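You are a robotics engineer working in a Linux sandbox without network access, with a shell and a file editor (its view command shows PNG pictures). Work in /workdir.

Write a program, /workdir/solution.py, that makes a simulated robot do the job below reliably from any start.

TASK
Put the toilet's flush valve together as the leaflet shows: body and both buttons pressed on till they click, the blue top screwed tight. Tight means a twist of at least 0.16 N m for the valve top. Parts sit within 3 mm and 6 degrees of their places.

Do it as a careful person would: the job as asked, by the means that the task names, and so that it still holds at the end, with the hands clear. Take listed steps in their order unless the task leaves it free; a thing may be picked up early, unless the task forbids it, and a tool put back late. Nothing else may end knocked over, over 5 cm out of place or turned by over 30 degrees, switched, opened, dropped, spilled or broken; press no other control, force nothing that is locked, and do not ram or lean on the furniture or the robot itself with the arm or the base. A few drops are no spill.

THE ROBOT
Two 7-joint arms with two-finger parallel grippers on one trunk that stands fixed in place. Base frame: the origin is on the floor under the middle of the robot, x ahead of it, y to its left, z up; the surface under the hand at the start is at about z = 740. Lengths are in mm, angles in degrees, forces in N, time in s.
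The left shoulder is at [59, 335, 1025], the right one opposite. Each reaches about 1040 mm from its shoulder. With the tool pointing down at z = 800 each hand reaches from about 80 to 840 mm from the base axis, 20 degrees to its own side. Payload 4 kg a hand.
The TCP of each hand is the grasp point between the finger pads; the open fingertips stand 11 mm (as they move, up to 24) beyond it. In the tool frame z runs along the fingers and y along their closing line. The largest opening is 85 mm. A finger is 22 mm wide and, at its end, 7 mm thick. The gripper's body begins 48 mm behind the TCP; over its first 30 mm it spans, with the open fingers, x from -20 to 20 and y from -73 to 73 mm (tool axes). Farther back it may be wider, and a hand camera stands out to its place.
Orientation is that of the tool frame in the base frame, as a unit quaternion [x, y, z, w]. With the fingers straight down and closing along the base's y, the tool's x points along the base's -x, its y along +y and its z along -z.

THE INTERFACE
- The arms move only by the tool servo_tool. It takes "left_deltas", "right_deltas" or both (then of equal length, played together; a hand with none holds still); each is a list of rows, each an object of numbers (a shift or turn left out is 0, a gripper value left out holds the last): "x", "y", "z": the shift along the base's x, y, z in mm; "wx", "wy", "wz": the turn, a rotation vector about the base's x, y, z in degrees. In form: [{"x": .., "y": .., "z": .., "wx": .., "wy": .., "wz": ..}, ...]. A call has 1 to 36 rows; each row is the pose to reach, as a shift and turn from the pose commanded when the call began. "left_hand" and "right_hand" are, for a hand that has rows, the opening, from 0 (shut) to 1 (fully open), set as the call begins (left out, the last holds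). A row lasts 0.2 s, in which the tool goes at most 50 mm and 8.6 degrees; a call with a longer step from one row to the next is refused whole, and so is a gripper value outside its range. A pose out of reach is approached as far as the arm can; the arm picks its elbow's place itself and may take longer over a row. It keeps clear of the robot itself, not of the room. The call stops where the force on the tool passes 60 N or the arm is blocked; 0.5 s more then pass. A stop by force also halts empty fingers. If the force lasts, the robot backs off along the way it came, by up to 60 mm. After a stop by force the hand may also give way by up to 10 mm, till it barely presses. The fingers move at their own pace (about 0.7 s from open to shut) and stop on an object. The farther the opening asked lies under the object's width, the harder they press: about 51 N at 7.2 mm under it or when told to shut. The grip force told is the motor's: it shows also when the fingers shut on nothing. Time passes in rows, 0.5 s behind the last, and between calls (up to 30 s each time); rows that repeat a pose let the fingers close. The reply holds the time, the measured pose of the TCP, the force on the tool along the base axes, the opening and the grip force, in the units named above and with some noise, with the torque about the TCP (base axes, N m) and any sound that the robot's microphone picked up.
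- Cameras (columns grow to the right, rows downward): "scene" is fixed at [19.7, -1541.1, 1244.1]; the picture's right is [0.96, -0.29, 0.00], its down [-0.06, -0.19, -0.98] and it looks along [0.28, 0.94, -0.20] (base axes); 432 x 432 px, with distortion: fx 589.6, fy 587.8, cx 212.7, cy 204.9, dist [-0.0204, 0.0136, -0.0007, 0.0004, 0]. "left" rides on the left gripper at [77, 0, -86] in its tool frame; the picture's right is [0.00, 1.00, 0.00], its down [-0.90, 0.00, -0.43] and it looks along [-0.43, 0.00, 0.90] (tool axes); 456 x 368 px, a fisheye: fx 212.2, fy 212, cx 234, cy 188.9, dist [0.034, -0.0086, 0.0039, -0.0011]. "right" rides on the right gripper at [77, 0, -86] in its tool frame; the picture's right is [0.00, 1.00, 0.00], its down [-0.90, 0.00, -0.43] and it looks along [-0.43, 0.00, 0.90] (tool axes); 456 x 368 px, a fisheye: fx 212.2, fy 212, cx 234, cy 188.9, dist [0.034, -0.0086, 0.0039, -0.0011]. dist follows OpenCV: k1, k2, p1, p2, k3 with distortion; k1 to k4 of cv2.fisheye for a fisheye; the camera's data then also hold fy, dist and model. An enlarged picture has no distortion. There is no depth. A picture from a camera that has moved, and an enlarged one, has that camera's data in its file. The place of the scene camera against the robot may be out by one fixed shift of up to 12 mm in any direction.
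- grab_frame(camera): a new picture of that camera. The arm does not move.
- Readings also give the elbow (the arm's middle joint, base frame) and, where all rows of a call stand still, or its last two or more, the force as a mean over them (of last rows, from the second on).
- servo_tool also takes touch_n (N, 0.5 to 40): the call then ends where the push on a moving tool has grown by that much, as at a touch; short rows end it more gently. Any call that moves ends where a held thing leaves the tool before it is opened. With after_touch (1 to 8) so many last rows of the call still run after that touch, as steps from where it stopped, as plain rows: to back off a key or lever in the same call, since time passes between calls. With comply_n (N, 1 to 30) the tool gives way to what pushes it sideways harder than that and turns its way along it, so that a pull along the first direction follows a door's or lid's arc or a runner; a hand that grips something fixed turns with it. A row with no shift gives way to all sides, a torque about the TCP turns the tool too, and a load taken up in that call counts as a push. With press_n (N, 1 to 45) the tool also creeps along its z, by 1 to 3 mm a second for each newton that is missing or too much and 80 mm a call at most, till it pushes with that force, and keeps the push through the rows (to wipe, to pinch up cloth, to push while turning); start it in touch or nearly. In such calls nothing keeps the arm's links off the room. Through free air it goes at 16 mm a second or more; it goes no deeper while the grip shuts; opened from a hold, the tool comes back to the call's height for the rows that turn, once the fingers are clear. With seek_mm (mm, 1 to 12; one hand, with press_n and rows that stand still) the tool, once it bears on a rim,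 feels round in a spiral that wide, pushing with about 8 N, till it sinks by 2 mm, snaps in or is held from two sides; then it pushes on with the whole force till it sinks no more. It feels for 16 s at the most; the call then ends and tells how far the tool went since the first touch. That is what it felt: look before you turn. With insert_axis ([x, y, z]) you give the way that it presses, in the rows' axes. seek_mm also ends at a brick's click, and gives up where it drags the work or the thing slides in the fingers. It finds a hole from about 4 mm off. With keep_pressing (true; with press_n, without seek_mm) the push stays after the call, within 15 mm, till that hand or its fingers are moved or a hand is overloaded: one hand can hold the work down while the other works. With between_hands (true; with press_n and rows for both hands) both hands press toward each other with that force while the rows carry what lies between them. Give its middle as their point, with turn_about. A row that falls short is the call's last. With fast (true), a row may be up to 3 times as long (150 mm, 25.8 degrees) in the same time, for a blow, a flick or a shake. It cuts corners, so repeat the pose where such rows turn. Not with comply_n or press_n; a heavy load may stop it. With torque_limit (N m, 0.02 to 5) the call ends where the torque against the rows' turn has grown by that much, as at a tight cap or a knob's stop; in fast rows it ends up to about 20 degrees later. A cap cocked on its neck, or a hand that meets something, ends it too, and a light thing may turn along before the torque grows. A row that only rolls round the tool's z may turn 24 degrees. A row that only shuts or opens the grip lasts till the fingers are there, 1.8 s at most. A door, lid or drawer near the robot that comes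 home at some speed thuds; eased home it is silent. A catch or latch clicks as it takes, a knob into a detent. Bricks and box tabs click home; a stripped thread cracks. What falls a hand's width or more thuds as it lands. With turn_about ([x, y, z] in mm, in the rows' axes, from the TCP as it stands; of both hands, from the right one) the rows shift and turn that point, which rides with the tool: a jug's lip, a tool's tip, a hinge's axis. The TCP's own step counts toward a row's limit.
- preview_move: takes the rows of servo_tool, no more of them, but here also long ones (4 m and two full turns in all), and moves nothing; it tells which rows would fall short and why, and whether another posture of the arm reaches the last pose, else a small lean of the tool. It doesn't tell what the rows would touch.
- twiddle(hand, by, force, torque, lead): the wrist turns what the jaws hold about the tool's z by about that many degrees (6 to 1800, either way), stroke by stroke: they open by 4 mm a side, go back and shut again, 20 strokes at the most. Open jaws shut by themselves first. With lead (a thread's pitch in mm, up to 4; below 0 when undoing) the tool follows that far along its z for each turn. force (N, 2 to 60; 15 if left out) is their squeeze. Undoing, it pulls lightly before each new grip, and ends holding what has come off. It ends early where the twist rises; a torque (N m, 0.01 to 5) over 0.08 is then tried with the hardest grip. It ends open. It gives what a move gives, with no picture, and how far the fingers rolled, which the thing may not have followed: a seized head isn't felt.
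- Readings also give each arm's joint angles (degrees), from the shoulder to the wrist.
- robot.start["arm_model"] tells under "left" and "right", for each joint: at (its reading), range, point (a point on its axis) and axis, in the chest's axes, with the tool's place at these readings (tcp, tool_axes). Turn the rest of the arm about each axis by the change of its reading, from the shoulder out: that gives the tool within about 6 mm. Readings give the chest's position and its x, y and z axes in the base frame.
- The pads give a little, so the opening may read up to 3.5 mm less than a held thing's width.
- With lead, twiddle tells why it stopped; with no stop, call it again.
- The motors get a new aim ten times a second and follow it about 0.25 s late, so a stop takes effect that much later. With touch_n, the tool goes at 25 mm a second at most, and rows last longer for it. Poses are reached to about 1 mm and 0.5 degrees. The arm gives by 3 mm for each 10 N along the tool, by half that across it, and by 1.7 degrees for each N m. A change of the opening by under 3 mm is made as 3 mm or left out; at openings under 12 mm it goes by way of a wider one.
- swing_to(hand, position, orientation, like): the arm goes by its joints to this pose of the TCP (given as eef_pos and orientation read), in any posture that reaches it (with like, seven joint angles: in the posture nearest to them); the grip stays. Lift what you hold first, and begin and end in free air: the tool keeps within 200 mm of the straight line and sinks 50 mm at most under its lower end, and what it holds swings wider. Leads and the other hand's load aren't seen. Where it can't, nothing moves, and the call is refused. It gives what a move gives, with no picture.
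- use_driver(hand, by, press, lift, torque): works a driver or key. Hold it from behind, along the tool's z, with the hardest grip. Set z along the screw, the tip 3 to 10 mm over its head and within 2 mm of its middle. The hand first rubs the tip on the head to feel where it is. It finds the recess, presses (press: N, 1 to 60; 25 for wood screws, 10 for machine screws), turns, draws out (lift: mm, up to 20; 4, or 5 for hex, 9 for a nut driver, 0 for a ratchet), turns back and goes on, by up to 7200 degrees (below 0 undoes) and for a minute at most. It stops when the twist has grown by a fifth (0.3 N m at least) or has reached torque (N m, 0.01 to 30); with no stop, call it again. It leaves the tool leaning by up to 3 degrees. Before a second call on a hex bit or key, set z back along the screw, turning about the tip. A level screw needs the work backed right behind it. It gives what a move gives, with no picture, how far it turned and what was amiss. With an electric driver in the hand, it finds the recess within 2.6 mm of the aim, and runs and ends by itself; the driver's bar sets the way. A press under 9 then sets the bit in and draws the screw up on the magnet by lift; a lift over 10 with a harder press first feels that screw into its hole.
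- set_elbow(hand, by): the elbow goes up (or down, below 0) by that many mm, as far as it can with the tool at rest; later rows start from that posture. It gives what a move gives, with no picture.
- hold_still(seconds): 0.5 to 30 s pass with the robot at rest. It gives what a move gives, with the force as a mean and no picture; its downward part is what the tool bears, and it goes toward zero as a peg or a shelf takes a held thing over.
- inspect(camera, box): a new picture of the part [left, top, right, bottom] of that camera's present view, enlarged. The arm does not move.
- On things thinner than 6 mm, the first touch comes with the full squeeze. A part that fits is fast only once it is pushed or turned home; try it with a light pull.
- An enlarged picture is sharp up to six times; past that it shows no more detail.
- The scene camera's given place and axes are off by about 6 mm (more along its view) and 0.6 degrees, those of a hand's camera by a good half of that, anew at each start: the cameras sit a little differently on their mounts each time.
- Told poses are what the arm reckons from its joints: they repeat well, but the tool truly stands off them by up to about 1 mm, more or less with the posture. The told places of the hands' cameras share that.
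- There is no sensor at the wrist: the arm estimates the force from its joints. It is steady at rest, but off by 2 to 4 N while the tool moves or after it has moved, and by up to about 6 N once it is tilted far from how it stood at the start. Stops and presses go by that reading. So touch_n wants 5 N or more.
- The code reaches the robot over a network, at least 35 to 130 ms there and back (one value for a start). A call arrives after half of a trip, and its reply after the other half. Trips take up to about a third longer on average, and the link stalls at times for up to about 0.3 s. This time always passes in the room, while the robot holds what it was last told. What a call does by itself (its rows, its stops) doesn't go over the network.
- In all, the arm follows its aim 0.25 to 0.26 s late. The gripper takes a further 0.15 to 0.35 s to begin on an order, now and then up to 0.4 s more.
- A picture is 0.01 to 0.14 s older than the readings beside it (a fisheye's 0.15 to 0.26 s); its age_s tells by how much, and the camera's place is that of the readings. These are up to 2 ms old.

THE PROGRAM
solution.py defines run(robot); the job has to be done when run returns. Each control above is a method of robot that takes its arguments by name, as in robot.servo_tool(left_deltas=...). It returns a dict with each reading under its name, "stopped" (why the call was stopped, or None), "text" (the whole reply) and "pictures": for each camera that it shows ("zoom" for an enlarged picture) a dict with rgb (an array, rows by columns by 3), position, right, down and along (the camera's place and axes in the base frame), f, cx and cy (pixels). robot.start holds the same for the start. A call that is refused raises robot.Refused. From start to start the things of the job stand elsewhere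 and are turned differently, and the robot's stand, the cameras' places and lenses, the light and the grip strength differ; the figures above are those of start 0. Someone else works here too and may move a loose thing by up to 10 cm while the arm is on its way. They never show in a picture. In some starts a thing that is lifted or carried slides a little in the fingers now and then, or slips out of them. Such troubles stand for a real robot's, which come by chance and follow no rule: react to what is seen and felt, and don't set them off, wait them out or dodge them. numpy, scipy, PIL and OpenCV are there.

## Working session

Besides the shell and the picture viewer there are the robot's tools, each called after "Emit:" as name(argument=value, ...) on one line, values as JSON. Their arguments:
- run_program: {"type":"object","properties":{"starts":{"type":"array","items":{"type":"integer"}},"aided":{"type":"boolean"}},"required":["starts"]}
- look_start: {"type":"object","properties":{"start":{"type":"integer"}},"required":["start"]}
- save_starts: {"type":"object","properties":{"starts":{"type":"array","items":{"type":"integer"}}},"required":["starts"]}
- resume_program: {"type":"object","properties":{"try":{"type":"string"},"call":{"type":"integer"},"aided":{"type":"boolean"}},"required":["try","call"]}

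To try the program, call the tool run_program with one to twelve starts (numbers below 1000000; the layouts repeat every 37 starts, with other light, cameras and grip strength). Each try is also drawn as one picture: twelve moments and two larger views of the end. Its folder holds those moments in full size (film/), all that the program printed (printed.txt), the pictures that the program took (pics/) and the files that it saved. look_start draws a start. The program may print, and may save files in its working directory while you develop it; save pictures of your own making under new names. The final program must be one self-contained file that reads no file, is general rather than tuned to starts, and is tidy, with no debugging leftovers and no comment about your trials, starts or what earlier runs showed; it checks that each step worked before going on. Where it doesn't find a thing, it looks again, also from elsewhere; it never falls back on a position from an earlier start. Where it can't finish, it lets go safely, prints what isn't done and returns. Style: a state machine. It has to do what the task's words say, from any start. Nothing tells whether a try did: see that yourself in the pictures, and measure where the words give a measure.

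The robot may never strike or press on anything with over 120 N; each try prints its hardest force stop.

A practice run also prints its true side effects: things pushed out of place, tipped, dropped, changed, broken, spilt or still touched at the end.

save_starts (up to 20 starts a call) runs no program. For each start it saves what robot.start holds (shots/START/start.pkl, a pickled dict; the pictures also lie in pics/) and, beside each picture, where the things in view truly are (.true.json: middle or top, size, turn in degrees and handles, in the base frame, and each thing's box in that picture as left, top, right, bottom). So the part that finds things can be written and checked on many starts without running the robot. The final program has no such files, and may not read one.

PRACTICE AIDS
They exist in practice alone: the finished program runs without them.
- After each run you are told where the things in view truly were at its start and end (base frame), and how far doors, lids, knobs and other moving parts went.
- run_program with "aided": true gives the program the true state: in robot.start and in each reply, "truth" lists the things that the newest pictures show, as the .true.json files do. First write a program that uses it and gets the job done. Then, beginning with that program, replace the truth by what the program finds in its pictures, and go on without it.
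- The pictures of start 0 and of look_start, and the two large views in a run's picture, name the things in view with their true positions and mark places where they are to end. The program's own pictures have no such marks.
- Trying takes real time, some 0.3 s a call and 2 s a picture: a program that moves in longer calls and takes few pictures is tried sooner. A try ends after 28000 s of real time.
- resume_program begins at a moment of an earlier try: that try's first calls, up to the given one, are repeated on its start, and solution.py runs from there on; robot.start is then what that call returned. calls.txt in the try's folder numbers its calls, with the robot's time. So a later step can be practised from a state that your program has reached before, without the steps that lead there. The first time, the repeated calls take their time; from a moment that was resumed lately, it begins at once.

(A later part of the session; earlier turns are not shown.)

```bash
cd /workdir && ls && wc -l src/*.py solution.py && cmp solution.py bak/solution_032.py; cat build.sh
```

```text
bak
bench.py
both.sh
bsum.py
build.sh
dbg.py
dev_log.py
dev_survey.py
dev_watch.py
ds.py
e1.py
e10.py
e2.py
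e3.py
e4.py
e5.py
e6.py
e7.py
e8.py
e9.py
ed.py
fake.py
fits.pkl
float_fit.png
grid.py
k1.py
lb_fit.png
lg.py
m.png
m1.py
m2.png
m2.py
m3.png
meas.py
mk.sh
montage.py
mounts.pkl
obs.pkl
out_fit.png
p1.py
pics
pr.sh
rows.pkl
runs
sb_fit.png
shots
show.py
solution.py
src
start0
surv.py
t1.py
t10.py
t11.py
t12.py
t13.py
t14.py
t15.py
t16.py
t17.py
t18.py
t19.py
t2.py
t20.py
t21.py
t22.py
t23.py
t24.py
t3.py
t4.py
t5.py
t6.py
t7.py
t8.py
t9.py
top_fit.png
truth.py
tube_fit.png
two.sh
vis.py
wash_fit.png
why.py
xlib.py
   161 src/a_base.py
   141 src/b_shapes.py
    48 src/c_hand.py
   332 src/d_vision.py
   233 src/e_arm.py
   267 src/f_scene.py
   144 src/g_finding.py
   587 src/h_job.py
  1913 solution.py
  3826 total
#!/bin/bash
# build.sh [dev file appended]
cd /workdir; cat src/[a-z]_*.py $1 > solution.py; python3 -c "import ast;ast.parse(open('solution.py').read())"
```

```bash
cd /workdir && cat src/g_finding.py
```

```text
# ------------------------------------------------------------------------------------------------ finding parts

REVERSIBLE = (WASHER, FLOAT)
WOOD = np.array([165.0, 135.0, 100.0])
CERTAIN, SURE, LIKELY, FAINT = 0.56, 0.48, 0.33, 0.24


def white_balance(picture, board):
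    """Gains that take a camera's colour cast out, from the colour of the board."""
    spots = board.world(lattice([120, 250, 0], [10, 10, 1]))
    gains = WOOD / (np.median(picture.rgb[picture.cells(spots)], axis=0) + 1)
    return np.clip(gains / gains.prod() ** (1 / 3), 0.88, 1.12)


def likelihood(picture, shape, spots, known):
    """For spots, how rich the picture is around them in edges and in a shape's colours, apart from known solids."""
    cells = picture.cells(spots)
    sizes = 1.7 * shape.size * picture.focal[0] / np.maximum(picture.pose.local(spots)[:, 2], 100)
    windows = np.int32(1.3 ** np.rint(np.log(sizes) / np.log(1.3))) | 1
    unknown = np.ones(picture.extent[::-1], np.uint8)
    for solid in known:
        if picture.shows(solid.skin).any():
            hull = cv2.convexHull(np.int32(picture.project(solid.skin)))
            cv2.polylines(cv2.fillConvexPoly(unknown, hull, 0), [hull], True, 0, 7)

    def share(image):
        means = {window: cv2.blur(np.float32(image) * unknown, (window, window))[cells] for window in set(windows)}
        return sum(mean * (windows == window) for window, mean in means.items())

    edges = np.mean([np.sqrt(ramp(share(gaps < 1) * windows, 0, 2.5)) for gaps in picture.edge_gaps], axis=0)
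    colours = [np.sqrt(ramp(share(picture.colours[colour]), 0, 0.4)) for colour in set(shape.paint[2])]
    return edges * (0.2 + np.prod(colours, axis=0) ** (1 / len(colours))) * picture.shows(spots) * unknown[cells]


def resting_poses(shape, spot):
    """The ways in which a shape may stand, lean or lie at a spot."""
    slender = shape.height > 2.5 * shape.radius
    tilts = (0, 24, 48, 72, 93, 180) if slender else (0, 15, 32, 90, 160, 180)
    tilts = [tilt for tilt in tilts if tilt < 120 or shape not in REVERSIBLE]
    spacing = 15 if slender else 26
    counts = [max(1, round(360 / spacing * np.sin(np.radians(tilt)))) for tilt in tilts]
    return [Solid(shape, spot, turn(heading(360 * index / count), tilt) @ UP).set_on(spot)
            for tilt, count in zip(tilts, counts) for index in range(count)]


def wobbled(solid, by):
    """A solid as it is, and turned a little in the ways that its pose of rest allows."""
    spins = (0,) if abs(solid.axis[2]) > 0.99 else (0, -by, by)
    tips = (0, -by, by) if 0.2 < abs(solid.axis[2]) < 0.99 else (0,)
    turns = [turn(UP, spin) @ turn(across(solid.axis), tip) for spin, tip in product(spins, tips)]
    return [solid.moved(solid.middle - turned @ solid.middle, turned) for turned in turns]


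def soft(residuals, limit):
    """Residuals that level off, for what is likely but not certain."""
    residuals = np.atleast_1d(residuals)
    return residuals / np.sqrt(1 + residuals @ residuals / limit ** 2)


def at_rest(low, high, propped):
    """A prior for a solid that rests between two heights: likely standing or lying flat, unless it may be propped."""
    def prior(solid):
        bottom, rise = solid.skin[:, 2].min(), solid.axis[2]
        slope = -0.1 if solid.shape is TUBE else 0.0
        lean = solid.axis[:2] / 0.006 if abs(rise) > 0.7 else [(rise - slope) / 0.02, 0]
        return np.concatenate([soft((bottom - np.clip(bottom, low, high)) / 1.0, 5),
                               soft(lean, 3.8 if propped else 5), [3.0 * (rise < -0.7)]])
    return prior


def near(expected, spread, tilt):
    """A prior for a solid near an expected one; spread is along x, y and z, tilt in degrees."""
    return lambda solid: np.concatenate([(solid.foot - expected.foot) / spread,
                                         np.degrees(solid.axis - expected.axis) / tilt])


def in_hand(tool, expected):
    """A prior for a load: centred between the pads, and likely but not certain to be as it was gripped."""
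    def prior(solid):
        held = tool.take(solid)
        return np.concatenate([[held.middle[1] / 0.3, held.axis[1] / 0.008],
                               soft((held.middle - expected.middle) / 2, 3),
                               soft((held.axis - expected.axis) / 0.03, 3)])
    return prior


def find_loose(arm, scene, shape, spot, reach, known=()):
    """The best match for a loose part within reach of a spot, in any pose of rest or in one of the known poses.

    A picture tells the distance poorly, so the match is moved along the line of sight onto the ground that fits it.
    """
    low, high, propped = scene.ground(shape, spot)
    picture = arm.zoom(spot, shape.size + reach + 4)
    prior, others = at_rest(low, high, propped), scene.neighbours(shape, spot)
    guesses = resting_poses(shape, spot * LEVEL + (low + high) / 2 * UP)
    rough = slide(picture, guesses, (reach, reach, (high - low) / 2), others, 8, 0.06)
    solid = best_of([*(fit(picture, wobbled(guess, 7), (off, off, 2), prior, others, 1, 0.03) for guess, off in rough),
                     *(fit(picture, [guess], (reach, reach, 0), prior, others, tries=2) for guess in known)])
    solid = best_of([solid, fit(picture, wobbled(solid, 4), (4, 4, 4), prior, others, 3, 0.02)])
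    if shape in REVERSIBLE and solid.axis[2] < 0:
        solid = replace(solid, foot=solid.at(shape.height), axis=-solid.axis)
    sight, bottom = unit(solid.middle - picture.eye), solid.skin[:, 2].min()
    grounds = [solid.moved((np.clip(bottom, z - 0.8, z + 0.8) - bottom) / min(sight[2], -0.5) * sight)
               for z in ((low, high) if solid.tilt < 3 and high <= BOARD_Z else (np.clip(bottom, low, high),))]
    return min(grounds, key=lambda stood: length(stood.foot - solid.foot)
               + 20 * ((scene.off_board(stood.foot) < 0) != (stood.foot[2] > (TABLE_Z + BOARD_Z) / 2)))


def find_upright(picture, expected, reach, others, rise=0):
    """The best match for an upright solid within reach of where it is expected, and within rise of that height."""
    return fit(picture, [expected], (reach, reach, rise), near(expected, [reach, reach, rise + 0.5], rise + 0.5),
               others, grain=0.015)


def find_stems(picture, top, others):
    """The two stems on the valve's top, the large one first."""
    centre = top.at(TOP.height)
    guesses = [Solid(LARGE_STEM, centre + 12 * heading(yaw), UP) for yaw in range(0, 360, 15)]
    large = find_upright(picture, fit(picture, guesses, (2, 2, 0), near(guesses[0], [30, 30, 0.5], 0.5), others),
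                         2, others)
    small = Solid(SMALL_STEM, centre - 16 * unit((large.foot - centre) * LEVEL), UP)
    seen = find_upright(picture, small, 1.5, [large, *others])
    return large, seen if seen.score > SURE else small


def find_load(arm):
    """What an arm holds, in its tool's axes: as it was gripped, unless the camera clearly shows that it has shifted.

    A picture tells the distance poorly, so that is settled by taking a load to slide downward sooner than sideways.
    """
    tool, middle, prior = arm.pose, arm.held.middle, in_hand(arm.pose, arm.held)
    turns = [turn(heading(90), degrees) for degrees in (0, 12, -12, 25, -25, 40, -40)]
    guesses = [tool.place(arm.held.moved(middle - turned @ middle, turned)) for turned in turns]
    picture = arm.zoom(tool.world(middle), arm.held.shape.size + 14)
    seen = best_of([fit(picture, guesses, (8, 8, 8), prior), fit(picture, guesses[:1], (2, 2, 2), prior, grain=0.015)])
    sight = unit(seen.middle - picture.eye)
    weighted = sight * [2, 2, 0.25]
    too_far = np.clip(weighted @ (seen.middle - tool.world(middle)) / (weighted @ sight + 0.25), -3, 3)
    seen = tool.take(seen.moved(-too_far * sight))
    shift = tool.frame @ (seen.foot - arm.held.foot)
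    shifted = length(shift * [1, 1, 0.6]) > 1.8 or angle(seen.axis, arm.held.axis) > 4
    return seen if shifted and seen.score > FAINT else arm.held
```

```bash
cd /workdir && cat src/h_job.py | sed -n 1,330p
```

```text
# --------------------------------------------------------------------------------------------------------- job

@dataclass(frozen=True)
class Part:
    """How a part is gripped and where it belongs.

    The fingers read width on it and are sent deeper by squeeze. Set down with a tilt of slack, it rights itself.
    Its seat is a height on the axis of its base; it rests proud of the seat until it is pressed or screwed on.
    """
    shape: Shape
    width: float
    squeeze: float
    heights: tuple
    depths: tuple
    slack: float
    base: Shape = None
    seat: float = 0.0
    proud: float = 0.0

    def grips(self, solid):
        leans = [lean for lean in (0, 20, 45, 60, 75, 90, 120, 135, 150) if abs(lean - solid.tilt) < 58]
        return [Grip(self.width, min(self.width + spare, FULL_OPENING), height, depth, sign * lean,
                     0.5 * (lean / 45) ** 2 + 0.7 * (lean > 0) + 0.3 * (sign * lean > 0) + 0.4 * (spare < 15)
                     + 0.6 * self.heights.index(height) + 0.5 * self.depths.index(depth))
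                for lean, spare, height, depth in product(leans, (18, 10), self.heights, self.depths)
                for sign in ((1, -1) if lean else (1,))]


LOOSE_BODY = Part(BODY, 57.0, 8, (82, 62), (14, 9), 10)
PARTS = [Part(OUTLET, 50.4, 8, (26,), (8,), 10),
         Part(WASHER, 43.5, 5, (5,), (4.5, 3.5), 60, OUTLET, 30),
         Part(TUBE, 19.6, 8, (66, 45), (14, 9, 5), 10, OUTLET, 36),
         Part(FLOAT, 43.9, 4, (26, 17), (12, 7), 24, TUBE, 4),
         replace(LOOSE_BODY, base=OUTLET, seat=16, proud=1.5),
         Part(TOP, 58.0, 8, (12,), (8, 5), 45, BODY, 96.5, 9.2),
         Part(SMALL_BUTTON, 17.8, 8, (11, 8.5, 14, 4, 17), (7, 4), 24, SMALL_STEM, 0, 1.5),
         Part(LARGE_BUTTON, 25.9, 8, (11, 8.5, 14, 4, 17), (7, 4), 30, LARGE_STEM, 0, 1.5)]
SEARCH_ORDER = (FLOAT, WASHER, TOP, OUTLET, BODY, TUBE, LARGE_BUTTON, SMALL_BUTTON)
CENTRED = {OUTLET, WASHER, TUBE, FLOAT, BODY, TOP}
STEMS = (LARGE_STEM, SMALL_STEM)
RESERVED = "the seat of a lost part"
HOLD_GRIPS = [Grip(57.0, 80, 54, 11.5, 86), Grip(57.0, 80, 51, 11.5, 86, 0.3)]
NECK_GRIP = Grip(49.6, 64, BODY.height, 9)
BUTTON_TOUCH = Grip(0, 0, SMALL_BUTTON.height, -5)
TWIST_GRIP = Grip(58.0, 73, 12, 8)
THREAD_LEAD, TIGHT_TORQUE = 3.0, 0.35
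MAX_SETBACKS = 20


class State(Enum):
    SURVEY = "surveying the table"
    CHOOSE = "choosing a grip"
    SEARCH = "searching"
    PICK = "picking up"
    INSERT = "inserting"
    SET_DOWN = "setting down"
    CHECK = "checking"
    PRESS = "pressing"
    HOLD = "holding the valve"
    TIGHTEN = "tightening"
    RECOVER = "recovering"
    FINISH = "finishing"


@dataclass(frozen=True, eq=False)
class Plan:
    """An arm's path to the standoff from a thing, and the grip and pose with which it goes on from there."""
    arm: Arm
    path: list
    shape: Shape
    grip: Grip
    pose: Pose


class Job:
    """The state machine. Each state is the method of that name: it returns the next state or raises a Setback."""

    def __init__(self, robot):
        self.robot, self.arms = robot, [Arm(robot, "left"), Arm(robot, "right")]
        self.arm, self.holder = self.arms[0], None
        self.scene, self.plan = None, None
        self.todo, self.valve = list(PARTS), set()
        self.setbacks, self.troubles, self.troubled = Counter(), [], None
        self.tried, self.false_spots, self.last_seen = [], [], {}
        self.clicks_before, self.carries, self.tight = 0, 0, False

    def run(self):
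        state = State.SURVEY
        while state is not State.FINISH and self.setbacks[self.part] < MAX_SETBACKS:
            try:
                state = getattr(self, state.name.lower())()
            except (Setback, self.robot.Refused) as trouble:
                self.troubles.append(f"{self.part.shape.name}, {state.value}: {trouble}")
                print(self.troubles[-1])
                self.setbacks[self.part] += 6 if state is State.SEARCH else 1
                self.troubled = self.troubled if state is State.RECOVER else state
                state = State.RECOVER
        self.finish()

    @property
    def part(self):
        return self.todo[0]

    @property
    def things(self):
        return self.scene.things

    @property
    def stack(self):
        return stacked([self.things[key] for key in self.valve & CENTRED])

    @property
    def clicked(self):
        return sum(arm.snaps for arm in self.arms) > self.clicks_before

    # ---- states

    def survey(self):
        """Finds the board and the leaflet, then looks for the parts on each half of the board.

        The body rolls at the slightest jolt, so it is seen to before anything else is touched.
        """
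        pictures = [arm.look() for arm in self.arms]
        clarity, board = find_plate(pictures, board_border(), Pose(np.array([550, 0, BOARD_Z]), np.eye(3)),
                                    [300, 300, 64], np.array([18, 18, 4.0]))
        if clarity < LIKELY:
            for arm in self.arms:
                arm.travel(arm.aim.line(Pose(arm.aim.point + [0, 0, 25], turn(UP, 20 * arm.side) @ arm.aim.frame)))
            raise Setback("the board is not in view")
        _, leaflet = find_plate(pictures, drawing_borders(), Pose(board.world([220, -130, -8]), board.frame),
                                [90, 160, 21], np.array([8, 8, 3.0]))
        self.scene = scene = Scene([arm.chain.shoulder for arm in self.arms], board, leaflet)
        pictures = []
        for arm in self.arms:
            centre = board.world([0, 165 * arm.side, 0])
            self.view(centre, 340, [arm])
            pictures.append(arm.look())
            arm.gain = white_balance(pictures[-1], scene.board)
            _, scene.board = find_plate(pictures, board_border(), scene.board, [12, 12, 3], np.array([4, 4, 1.0]))
            self.scan(centre, SEARCH_ORDER, LIKELY)
        _, scene.leaflet = find_plate(pictures, drawing_borders(), leaflet, [24, 24, 6], np.array([6, 6, 2.0]))
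        self.todo.insert(0, LOOSE_BODY)
        return State.CHOOSE

    def choose(self):
        """Plans how to take the next part: straight to its seat if possible, or else to a better spot first."""
        if len(self.valve) == 1 and not self.scene.handy(self.things[OUTLET].foot):
            self.todo, self.valve = list(PARTS), set()
        shape = self.part.shape
        solid = self.things.get(shape)
        found = solid is not None and solid.score >= SURE
        if self.part is LOOSE_BODY and (found and not self.scene.precarious(solid) or self.setbacks[self.part] > 4):
            return self.proceed()
        if not found:
            return State.SEARCH
        if self.part.base in STEMS and self.part.base not in self.things:
            return State.CHECK
        if shape is OUTLET and solid.tilt < 5 and self.scene.handy(solid.foot):
            return self.advance()
        for goals in (self.seat_goals(), self.spare_goals(solid.middle)):
            self.plan = goals and self.plan_reach(shape, self.part.grips(solid), self.stances(),
                                                  lambda stance: self.can_deliver(stance, goals))
            if self.plan:
                return State.PICK
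        self.doubt(shape)
        raise Setback("no arm can take it")

    def search(self):
        """Looks for the part from place after place, beginning where it was last, until it is found for sure."""
        shape, board = self.part.shape, self.scene.board
        last = self.last_seen.get(shape, board.point) * LEVEL + BOARD_Z * UP
        places = board.world(lattice([110, 320, 0], [110, 160, 1]))
        places = sorted(places, key=lambda place: length(place - last) + 400 * (self.scene.off_board(place) > 0))
        if self.confirm(shape):
            return State.CHOOSE
        for centre in [last, *places]:
            if self.view(centre, 300):
                self.scan(centre, [shape], FAINT)
            if self.confirm(shape):
                return State.CHOOSE
        raise Setback("it is nowhere to be seen")

    def pick(self):
        part = self.part
        arm = self.reach(self.plan)
        solid = self.forget(part.shape)
        arm.grip(part.width - part.squeeze)
        if not arm.pinching or arm.opening > part.width + 3:
            self.false_spots.append((part.shape, solid.middle))
            self.release(arm, solid)
            raise Setback("the fingers did not close on it")
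        held = arm.pose.take(solid)
        arm.held, self.carries = held.moved(held.middle * [0, -1, 0]), 0
        self.things.pop(RESERVED, None)
        lifted = self.scene.lift(self.stance(arm))
        arm.step(lifted.pose if lifted else arm.aim.shifted(24 * UP))
        if not arm.pinching:
            raise Setback("it slipped out of the fingers")
        return State.INSERT

    def insert(self):
        """Carries the part to the valve, looks where its seat is and lowers it there."""
        arm, part = self.arm, self.part
        self.carries += 1
        way = self.carries <= 4 and self.scene.delivery(self.stance(arm), self.seat_goals())
        if not way:
            return State.SET_DOWN
        self.go(arm, way[0])
        if self.locate() > 15:
            raise Setback("the valve has moved")
        self.lower(self.seat_goals()[0])
        self.valve.add(part.shape)
        self.troubled = None
        return State.CHECK

    def set_down(self):
        """Sets the part on a free spot, from where it can be gripped anew."""
        arm, shape = self.arm, self.part.shape
        load = arm.pose.place(arm.held)
        way = self.scene.delivery(self.stance(arm), self.spare_goals(load.middle))
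        if not way:
            self.put_down_here(arm)
            raise Setback("there is no way to a free spot")
        self.go(arm, way[0])
        self.lower(way[1])
        self.setbacks[self.part] += 1
        self.observe(shape, 20)
        return State.CHOOSE

    def check(self):
        """Looks whether the part is on its seat; after a setback, from a fresh viewpoint."""
        part, shape, summit = self.part, self.part.shape, self.stack.at(self.stack.shape.height)
        if self.troubled or length(self.arm.pose.point - summit) > 130:
            self.view(summit, 200)
        self.things.pop(RESERVED, None)
        self.locate(doubted=None if self.clicked else shape)
        if shape in self.things and shape not in self.valve:
            return State.CHOOSE
        if shape in self.valve and self.clicked:
            return self.advance()
        expected = Solid(shape, self.seat_goals()[0].spot, UP)
        seen = find_upright(self.arm.zoom(expected.middle, shape.size + 20), expected, 5,
                            self.scene.neighbours(shape, expected.middle), rise=4 + part.proud / 2)
        offset = seen.foot - expected.foot
        seated = seen.score > LIKELY and length(offset * LEVEL) < 4.5 and offset[2] < 7 and seen.tilt < 7
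        if not seated and not self.troubled:
            raise Setback("it does not seem to be on its seat")
        if shape is TOP and self.tight and (not seated or offset[2] < 2.5 - part.proud):
            return self.advance()
        if not seated:
            return self.miss(expected)
        self.things[shape] = expected.moved(offset * LEVEL + min(offset[2] + 2, 0) * UP * (shape is TOP))
        self.valve.add(shape)
        return State.HOLD if shape is TOP else State.PRESS if part.proud else self.advance()

    def press(self):
        """Pushes the part home: the body by its neck, a button with the shut fingertips."""
        shape = self.part.shape
        arm = self.reach(self.plan_reach(shape, [NECK_GRIP if shape is BODY else BUTTON_TOUCH], self.stances()))
        if shape is BODY:
            arm.grip(NECK_GRIP.width - 8)
        if arm.pinching or arm.feel(arm.aim.backed(-13)):
            arm.push()
        self.release(arm, self.things[shape])
        if not self.clicked:
            raise Setback("it did not click")
        self.troubled = None
        return State.CHECK

    def hold(self):
        """One hand takes the valve's body from the side, so that the other can turn the top."""
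        arm = self.reach(self.plan_reach(BODY, HOLD_GRIPS, self.stances(), self.plan_twist))
        self.holder = arm
        arm.grip(HOLD_GRIPS[0].width - 8)
        if not arm.pinching:
            raise Setback("the fingers did not close on the body")
        return State.TIGHTEN

    def tighten(self):
        """Screws the top down until the twist rises; if that has come before its seat, the top is undone first."""
        arm = self.reach(self.plan_twist(self.holder.stance))
        if self.tight:
            self.setbacks[self.part] += 3
            arm.screw(-360, -THREAD_LEAD, 2 * TIGHT_TORQUE)
        arm.grip(TWIST_GRIP.width - 3)
        arm.feel(arm.aim.backed(-4), 5)
        self.tight = any(arm.screw(1500, THREAD_LEAD, TIGHT_TORQUE) for _ in range(3))
        self.release(arm, self.things[TOP])
        if not self.tight:
            raise Setback("the twist did not rise")
        holder, self.holder = self.holder, None
        self.release(holder, self.things[BODY])
        self.park(holder)
        self.troubled = None
        return State.CHECK

    def recover(self):
        """Frees the hands after a setback and tells where to go on. If it has come before, the arms begin afresh."""
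        for arm in self.arms:
            arm.pause()
            if arm.held is not None and not arm.pinching:
                self.last_seen[arm.held.shape], arm.held = arm.pose.point, None
            elif arm.held is None and (arm.pinching or arm is self.holder):
                self.release(arm)
        self.holder = None
        if self.arm.held is not None:
            return State.INSERT
        if self.troubled is State.SURVEY:
            return State.SURVEY
        if self.troubles[-1] in self.troubles[-3:-1]:
            self.withdraw()
        at_valve = self.troubled in (State.INSERT, State.CHECK, State.PRESS, State.HOLD, State.TIGHTEN)
        return State.CHECK if at_valve and self.part.base else State.CHOOSE

    def finish(self):
        """Takes the hands away and tells what is not done."""
        if self.scene:
            self.withdraw()
        left = ", ".join(part.shape.name for part in self.todo if part in PARTS)
        print(f"Not done: {left}." if left else "The valve is assembled.")

    def miss(self, expected):
        """Notes that the part is not on its seat. Unless it is seen perched on the valve, room is kept for it there."""
        shape = expected.shape
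        self.valve.discard(shape)
        self.forget(shape)
        rise = (self.valve_height() - expected.foot[2]) / 2 * UP
        seen = find_loose(self.arm, self.scene, shape, expected.middle + rise, 24)
```

```bash
cd /workdir && cat src/d_vision.py
```

```text
# ------------------------------------------------------------------------------------------------------ vision

BINS = 8


class Camera:
    """A fisheye or, for an enlarged picture, a pinhole camera at a pose: right, down and along."""

    def __init__(self, shot, pose):
        self.pose, self.eye = pose, pose.point
        self.focal = np.array([shot["f"], shot.get("fy", shot["f"])])
        self.centre = np.array([shot["cx"], shot["cy"]])
        self.fisheye = shot["dist"] if shot.get("model") == "fisheye" else None
        self.extent = np.array(shot["rgb"].shape[1::-1])

    def project(self, points):
        local = self.pose.local(points)
        if self.fisheye is None:
            return local[..., :2] / np.maximum(local[..., 2:], 1e-3) * self.focal + self.centre
        off = np.maximum(np.hypot(local[..., 0], local[..., 1]), 1e-9)
        theta = np.minimum(np.arctan2(off, local[..., 2]), 1.4)
        return local[..., :2] * (theta * self.bending(theta) / off)[..., None] * self.focal + self.centre

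    def bending(self, theta):
        return np.polyval([*self.fisheye[::-1], 1], theta ** 2)

    def ray(self, pixels):
        xy = (pixels - self.centre) / self.focal
        ahead = np.ones(xy.shape[:-1] + (1,))
        if self.fisheye is not None:
            bent = theta = np.maximum(length(xy), 1e-9)[..., None]
            for _ in range(4):
                theta = bent / self.bending(theta)
            xy, ahead = xy / bent * np.sin(theta), np.cos(theta)
        return unit(np.concatenate([xy, ahead], -1) @ self.pose.frame.T)

    def scale(self, point):
        """Pixels for a millimetre at a point."""
        depth = length(point - self.eye) if self.fisheye is not None else self.pose.local(point)[2]
        return self.focal[0] / max(depth, 1)

    def cells(self, points):
        """The row and column at which points fall, kept inside the picture."""
        pixels = np.clip(self.project(points) + 0.5, 0, self.extent - 1).astype(int)
        return pixels[..., 1], pixels[..., 0]


def pose_of(shot):
    return Pose(np.array(shot["position"], float), np.column_stack([shot["right"], shot["down"], shot["along"]]))


class Picture(Camera):
    """A hand camera's picture, with its edges and colour maps. The balls (x, y, z, radius) are the hand."""

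    def __init__(self, shot, pose, balls=(), gain=1.0):
        super().__init__(shot, pose)
        self.rgb, self.gain, self.balls = shot["rgb"].astype(np.float32), gain, balls

    @cached_property
    def free(self):
        """How far each pixel sees before it meets the hand; zero outside the lens's circle."""
        rays = self.ray(np.indices(self.extent[::-1] // 4 + 1)[::-1].transpose(1, 2, 0) * 4.0)
        free = np.where(rays @ self.pose.along > 0.48, 1e4, 0)
        for *centre, radius in self.balls:
            offset = centre - self.eye
            if length(offset) > 1.5 * radius:
                covered = rays @ offset > np.sqrt(offset @ offset - radius ** 2)
                free[covered] = np.minimum(free[covered], length(offset))
        rows, columns = (np.indices(self.extent[::-1]) + 2) // 4
        return free[np.minimum(rows, len(free) - 1), np.minimum(columns, free.shape[1] - 1)]

    def shows(self, points):
        rows, columns = self.cells(points)
        inside = (rows > 1) & (columns > 1) & (rows < self.extent[1] - 2) & (columns < self.extent[0] - 2)
        return inside & (self.free[rows, columns] > length(points - self.eye))

    def trace(self, points, directions):
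        """Where curve points fall in the picture, and the normals of the curve there."""
        pixels = self.project(points)
        along = unit(self.project(points + 0.05 * directions) - pixels)
        return pixels, along[:, ::-1] * [1, -1]

    @cached_property
    def edges(self):
        """Edge points to a fraction of a pixel, and their normals."""
        image = cv2.GaussianBlur(self.rgb, (0, 0), 0.8 if self.fisheye is not None else 1.2)
        gx, gy = cv2.Sobel(image, -1, 1, 0) / 8, cv2.Sobel(image, -1, 0, 1) / 8
        xx, xy, yy = (gx * gx).mean(-1), (gx * gy).mean(-1), (gy * gy).mean(-1)
        strength = np.sqrt((xx + yy + np.hypot(xx - yy, 2 * xy)) / 2)
        slope = np.arctan2(2 * xy, xx - yy) / 2
        nx, ny = np.cos(slope), np.sin(slope)
        y, x = np.indices(strength.shape, np.float32)
        ahead, behind = (cv2.remap(strength, x + s * nx, y + s * ny, cv2.INTER_LINEAR) for s in (1, -1))
        contrast = strength / (image.mean(-1) + 60)
        ridge = (strength > ahead) & (strength >= behind) & (contrast > np.clip(3.5 * np.median(contrast), 0.015, 0.03))
        _, labels, stats, _ = cv2.connectedComponentsWithStats(np.uint8(ridge))
        keep = (labels > 0) & (stats[labels, cv2.CC_STAT_AREA] >= 8)
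        normals = np.column_stack([nx[keep], ny[keep]])
        offset = (behind - ahead)[keep] / (2 * (ahead + behind - 2 * strength)[keep])
        return np.column_stack([x[keep], y[keep]]) + offset[:, None] * normals, normals

    @cached_property
    def edge_tree(self):
        return cKDTree(self.edges[0])

    @cached_property
    def edge_gaps(self):
        """For each band of directions, the distance from every pixel to the nearest edge that runs that way."""
        points, normals = self.edges
        x, y = np.clip(np.rint(points).astype(int), 0, self.extent - 1).T
        gaps = []
        for band in range(BINS):
            alike = abs(normals @ heading(180 * band / BINS)[:2]) > np.cos(0.9 * np.pi / BINS)
            blank = np.ones(self.extent[::-1], np.uint8)
            blank[y[alike], x[alike]] = 0
            gaps.append(cv2.distanceTransform(blank, cv2.DIST_L2, 3))
        return np.array(gaps)

    @cached_property
    def tones(self):
        """The logarithms of red, green and blue, with the camera's colour cast taken out."""
        return np.log(cv2.GaussianBlur(self.rgb, (0, 0), 0.7) * self.gain + 6).transpose(2, 0, 1)

    @cached_property
    def colours(self):
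        """For each of the parts' colours, how much every pixel looks like it."""
        r, g, b = self.tones
        red, yellow = r - g, g - b
        grey = ramp(red + yellow, 0.42, 0.25) * ramp(red + yellow, -0.55, -0.35)
        return np.array([ramp(red, 0.35, 0.55) * ramp(yellow, 0.1, 0.3),
                         ramp(yellow, 0.55, 0.8) * ramp(red, 0.55, 0.4),
                         ramp(red + yellow, -0.1, -0.35),
                         grey * ramp(g, np.log(45), np.log(85)),
                         grey * ramp(g, np.log(240), np.log(150)),
                         grey * ramp(g, np.log(150), np.log(95))])

    def agreement(self, sketch, slack, shifts=np.zeros((1, 3))):
        """How well the picture bears out a sketch's edges (within slack pixels) and colours, for each shift.

        Edges count by their length in the picture, and for less where many of them run the same way.
        """
        _, normals = self.trace(sketch.points, sketch.directions)
        bands = np.rint(np.arctan2(normals[:, 1], normals[:, 0]) / np.pi * BINS).astype(int) % BINS
        lengths = length(self.project(sketch.points + sketch.directions) - self.project(sketch.points)) + 1e-6
        weights = lengths / np.sqrt(np.bincount(bands, lengths)[bands])
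        gaps = self.edge_gaps[(bands, *self.cells(sketch.points + shifts[:, None]))]
        paint = self.colours[(sketch.colours, *self.cells(sketch.spots + shifts[:, None]))]
        paint = [paint[:, sketch.colours == colour].mean(-1) for colour in set(sketch.colours)]
        edges = ramp(gaps, 1.5 * slack, 0.5 * slack) @ weights / (weights.sum() + 1e-6)
        return sketch.fullness * edges * (0.3 + 0.7 * np.mean(paint or [0.6], axis=0))

    def pair(self, pixels, normals, gate):
        """Matches curve points with the edge points that are nearest to them and to no other curve."""
        points, edge_normals = self.edges
        if min(len(points), len(pixels)) < 8:
            return np.zeros(0, int), np.zeros((0, 2))
        _, nearest = self.edge_tree.query(pixels, min(len(points), int(6 * gate) + 6))
        offsets = points[nearest] - pixels[:, None]
        cost = np.where(abs((edge_normals[nearest] * normals[:, None]).sum(-1)) > 0.93, length(offsets), np.inf)
        rows = np.flatnonzero(cost.min(1) < gate + 1)
        chosen = nearest[rows, cost[rows].argmin(1)]
        gap = abs(((points[chosen] - pixels[rows]) * normals[rows]).sum(-1))
        _, rivals = cKDTree(pixels).query(points[chosen], 4)
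        rival_gap = abs(((points[chosen, None] - pixels[rivals]) * normals[rivals]).sum(-1))
        alike = abs((normals[rivals] * normals[rows, None]).sum(-1)) > 0.93
        keep = ~(alike & (rival_gap < gap[:, None] - 0.7) & (rival_gap < 0.6 * gap[:, None])).any(1)
        return rows[keep], points[chosen[keep]]

    def register(self, sketch, prior, gates):
        """The shift and rotation that lay a sketch on the picture's edges.

        prior(shift, rotation) gives further residuals, in standard deviations; gates are shrinking pixel distances.
        """
        pivot = sketch.points.sum(axis=0) / max(len(sketch.points), 1)

        def motion(values):
            rotation = rotation_of(values[3:])
            return pivot + values[:3] - rotation @ pivot, rotation

        def residuals(values):
            shift, rotation = motion(values)
            gaps = ((self.project(sketch.points[rows] @ rotation.T + shift) - targets) * normals[rows]).sum(-1)
            return np.concatenate([gaps * weights, prior(shift, rotation)])

        values = np.zeros(6)
        for gate in gates:
            shift, rotation = motion(values)
            pixels, normals = self.trace(sketch.points @ rotation.T + shift, sketch.directions @ rotation.T)
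            rows, targets = self.pair(pixels, normals, gate)
            gaps = ((pixels[rows] - targets) * normals[rows]).sum(-1)
            weights = np.clip(1 - (gaps / gate) ** 2, 0, 1) * 30 / gate / np.sqrt(max(len(rows), 50))
            now = residuals(values)
            jacobian = np.column_stack([(residuals(values + step) - now) / 1e-3 for step in 1e-3 * np.eye(6)])
            values = values - np.linalg.solve(jacobian.T @ jacobian + 0.02 * np.eye(6), jacobian.T @ now)
        return motion(values)


@dataclass
class Sketch:
    """What a thing should look like: points on its edges with their directions, and spots with their colours.

    Its fullness falls below one where too little of the thing is in view to tell.
    """
    points: np.ndarray
    directions: np.ndarray
    spots: np.ndarray = field(default_factory=lambda: np.zeros((0, 3)))
    colours: np.ndarray = field(default_factory=lambda: np.zeros(0, int))
    fullness: float = 1.0

    def thinned(self):
        every = len(self.points) // 120 + 1
        return Sketch(self.points[::every], self.directions[::every], self.spots[::3], self.colours[::3], self.fullness)


def sketch_of(picture, solid, others=()):
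    frame = axes_of(solid.axis, np.cross(solid.axis, picture.eye - solid.foot))
    eye = (picture.eye - solid.foot) @ frame
    points, directions = solid.shape.outline(eye)
    spots, normals, colours = solid.shape.paint
    facing = (normals * unit(eye - spots)).sum(-1) > 0.2
    spots, colours = spots[facing], colours[facing]
    both = solid.foot + np.vstack([points, spots]) @ frame.T
    seen = picture.shows(both)
    for other in (solid, *others):
        seen &= ~other.hides(both, picture.eye)
    on_edge, on_spot = np.split(seen, [len(points)])
    return Sketch(both[:len(points)][on_edge], directions[on_edge] @ frame.T, both[len(points):][on_spot],
                  colours[on_spot], min(on_edge.sum() / 120, 1))


def refine(picture, solid, off, prior, others):
    """Draws a solid that may be off by so much onto the picture's edges, and scores it."""
    wide = max(4.0, off * picture.scale(solid.middle))
    for gates in (np.geomspace(wide, 2.5, 6), np.geomspace(2.5, 1.3, 4)):
        solid = solid.moved(*picture.register(sketch_of(picture, solid, others),
                                              lambda *motion: prior(solid.moved(*motion)), gates))
    score = picture.agreement(sketch_of(picture, solid, others), 1.5)[0]
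    return replace(solid, score=score / (1 + (np.square(prior(solid)).sum() / 40) ** 2))


def best_of(solids):
    return max(solids, key=lambda solid: solid.score)


def slide(picture, guesses, reach, others, count, grain):
    """The best few places for guessed solids within reach along x, y and z, each with how far it may be off.

    The places tried lie apart by grain, a share of the solid's size.
    """
    ranked = []
    for guess in guesses:
        scale = picture.scale(guess.middle)
        step = max(1.5 / scale, grain * guess.shape.size, reach[0] / 14)
        sight = unit(guess.middle - picture.eye)
        shifts = lattice(reach, [step, step, max(step, 2, reach[2] / 6)])
        shifts[:, :2] += shifts[:, 2:] * sight[:2] / min(sight[2], -0.5)
        scores = picture.agreement(sketch_of(picture, guess, others).thinned(), step * scale, shifts) + 1e-6
        ranked += [(replace(guess.moved(shifts[best]), score=scores[best]), 1.7 * step)
                   for best in peaks(scores, shifts, max(1, count // len(guesses)), 1.5 * step)]
    return sorted(ranked, key=lambda match: -match[0].score)[:count]


def fit(picture, guesses, reach, prior, others=(), tries=6, grain=0.06):
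    """The best match among guessed solids, slid and then refined; prior(solid) gives residuals in deviations."""
    return best_of(refine(picture, solid, off, prior, others)
                   for solid, off in slide(picture, guesses, reach, others, tries, grain))


def find_pads(picture, tool, opening):
    """How sure it is that a picture shows the finger pads, and how far they seem shifted from where they are."""
    points, directions = pad_outline(opening)
    sketch = Sketch(tool.world(points), directions @ tool.frame.T)
    shifts = lattice([12, 12, 16], [1, 1, 2]) @ picture.pose.frame.T
    scores = picture.agreement(sketch, picture.scale(tool.point), shifts) + 1e-6
    results = []
    for start in shifts[peaks(scores, shifts, 4, 2.5)]:
        shift, _ = picture.register(replace(sketch, points=sketch.points + start),
                                    lambda _, turned: 1e5 * (turned - np.eye(3)).ravel(), np.geomspace(8, 1.5, 8))
        results.append((picture.agreement(sketch, 1.5, (start + shift)[None])[0] / 0.72, start + shift))
    return max(results, key=lambda result: result[0])


# -------------------------------------------------------------------------------------------- board and leaflet

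LEAFLET_SLOPE = heading(0) * np.cos(np.radians(62)) + UP * np.sin(np.radians(62))
LEAFLET_DRAWINGS = [(160, 48, 13, 30), (80, 48, 13, 30), (-20, 70, 22, 52), (-140, 68, 51, 51), (160, 180, 34, 23),
                    (80, 168, 30, 20), (0, 163, 19, 14), (-78, 165, 23, 16), (-157, 190, 15, 40), (134, 128, 12, 9),
                    (160, 96, 13, 10), (80, 225, 17, 10), (-78, 221, 13, 15), (0, 215, 6, 21)]


def board_border():
    """Points on the board's edges and the directions that lead off it."""
    corners = np.array([[1, 1, 0], [-1, 1, 0], [-1, -1, 0], [1, -1, 0]]) * [*BOARD_HALF, 0]
    points, directions = join([segment(a, b, 25) for a, b in zip(corners, np.roll(corners, -1, 0))])
    return points, np.cross(directions, UP)


def drawing_borders():
    """Points round the leaflet's drawings and the directions that lead off them, from the middle of its lower edge."""
    face = np.array([heading(90), LEAFLET_SLOPE])
    rings = [(circle(1, 0, 18 / max(a, b))[0][:, :2], np.array([u, v]), np.array([a, b]))
             for u, v, a, b in LEAFLET_DRAWINGS]
    return join([((middle + ring * half) @ face + 2 * UP, unit(ring / half) @ face) for ring, middle, half in rings])


def find_plate(pictures, border, guess, reach, step):
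    """How clearly a border is darker inside than outside, at its best pose near a guess. reach, step: x, y, yaw."""
    points, outward = border

    def contrast(moves, gap):
        total, count = np.zeros(len(moves)), np.zeros(len(moves))
        for yaw, picture in product(np.unique(moves[:, 2]), pictures):
            these = moves[:, 2] == yaw
            origins, frame = guess.world(moves[these] * LEVEL)[:, None], turn(UP, yaw) @ guess.frame
            inner, outer = (origins + (points + side * outward) @ frame.T for side in (-gap, gap))
            seen = picture.shows(outer) & picture.shows(inner)
            rise = picture.tones[2][picture.cells(outer)] - picture.tones[2][picture.cells(inner)]
            total[these] += (np.clip(rise / 0.3, -1, 1) * seen).sum(-1)
            count[these] += seen.sum(-1)
        return total / (count + 0.25 * len(points))

    moves = lattice(reach, step)
    results = []
    for move in moves[peaks(contrast(moves, 0.8 * step[0]) + 1, moves / step, 6, 2)]:
        for share in (0.5, 0.5, 0.25, 0.25, 0.12):
            near = move + lattice([2, 2, 2], [1, 1, 1]) * step * share
            scores = contrast(near, max(3.5, 1.2 * share * step[0]))
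            move = near[scores.argmax()]
        results.append((scores.max(), Pose(guess.world(move * LEVEL), turn(UP, move[2]) @ guess.frame)))
    return max(results, key=lambda result: result[0])
```

```bash
cd /workdir; cat grid.py show.py why.py; python3 grid.py 400 4 033_start3001 16 69 73 81 102 103 104 105
```

```text
"""grid.py size cols run ids... : small overlays"""
from show import *
n,c=int(sys.argv[1]),int(sys.argv[2]); ims=[]
for a in sys.argv[3:]:
    if '_' in a: R=recs(a); tag=a.split('start')[-1]; continue
    p,s,o=unpack(R[int(a)]); ims.append(cv2.resize(overlay(p,[s],o,k=1,text=f'{tag}#{a} {s.shape.name} {s.score:.2f}',edges=False),(n,n),interpolation=cv2.INTER_AREA))
sheet(ims,c)
"""show.py run-prefix id id ... : overlays of logged fits"""
import sys,glob
from vis import *
ALL={s.name:s for s in (OUTLET,WASHER,TUBE,FLOAT,BODY,TOP,LARGE_BUTTON,SMALL_BUTTON,LARGE_STEM,SMALL_STEM,PEG)}
def recs(run): return pickle.load(open(sorted(glob.glob(f'runs/{run}*/recs.pkl'),key=len)[0],'rb'))
def unpack(r):
    p=Picture(r['shot'],Pose(*r['pose']),r['balls'],r['gain']); n,f,a,sc=r['solid']
    return p,Solid(ALL.get(n) or Shape(n,*r['profiles']),f,a,sc),[Solid(ALL[m],g,b) for m,g,b in r['things'] if m!=n and (n!='valve' or length((g-f)*LEVEL)>8)]
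if __name__=='__main__':
    ims=[]
    for a in sys.argv[1:]:
        if '_' in a: R=recs(a); continue
        p,s,o=unpack(R[int(a)]); ims.append(overlay(p,[s],o,k=1,text=f'#{a} {s.shape.name} {s.score:.2f}',edges=False))
    sheet(ims,min(4,len(ims)))
def job_at(run,n):
    class U(pickle.Unpickler):
        def persistent_load(s,k): return None if k=='robot' else eval(k,vars(sys.modules['vis']))
    j=Job.__new__(Job); j.__dict__.update(U(open(f'runs/{run}/snap{n}.pkl','rb')).load()); return j
from show import *
import vis
from collections import Counter
def why(fn):
    """counts where Scene.follow / route give up"""
    C=Counter(); of=Scene.follow
    def follow(self,stance,path,room=None):
        r=of(self,stance,path,room)
        if r is None:
            course=stance.arm.chain.follow(stance.joints,path)
            if room is not None and of(self,stance,path,None) is not None: k='room'
            elif course is None:
                n=next(i for i in range(1,len(path)+1) if stance.arm.chain.follow(stance.joints,path[:i]) is None); k='joints'+('@0' if n<3 else '')
            else:
                links=np.concatenate([stance.arm.chain.links(j) for j in course[:0:-2]])
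                k='links' if self.distance(links).min()<LINK_RADIUS else 'arms'
        else: k='ok'
        C[stance.arm.name[0]+':'+k+('+load' if stance.held else '')]+=1; return r
    Scene.follow=follow
    try: r=fn()
    except Setback as e: r=e
    Scene.follow=of; return r,dict(C)
def state(j):
    for a in j.arms: print(' ',a.name,np.round(a.pose.point),'J',np.round(a.joints),'op',a.opening,'room',np.round(j.scene.room(a.stance,[a.pose]),1))
def refill(j,run):
    s=j.part.shape
    if s not in j.things:
        c=[Solid(s,*r['solid'][1:]) for r in recs(run) if r['solid'][0]==s.name]; j.things[s]=min(c,key=lambda x:length(x.middle-j.last_seen[s]))
    print('  at',np.round(j.things[s].middle,1),'axis',np.round(j.things[s].axis,3),'bottom',j.things[s].skin[:,2].min().round(1))
```

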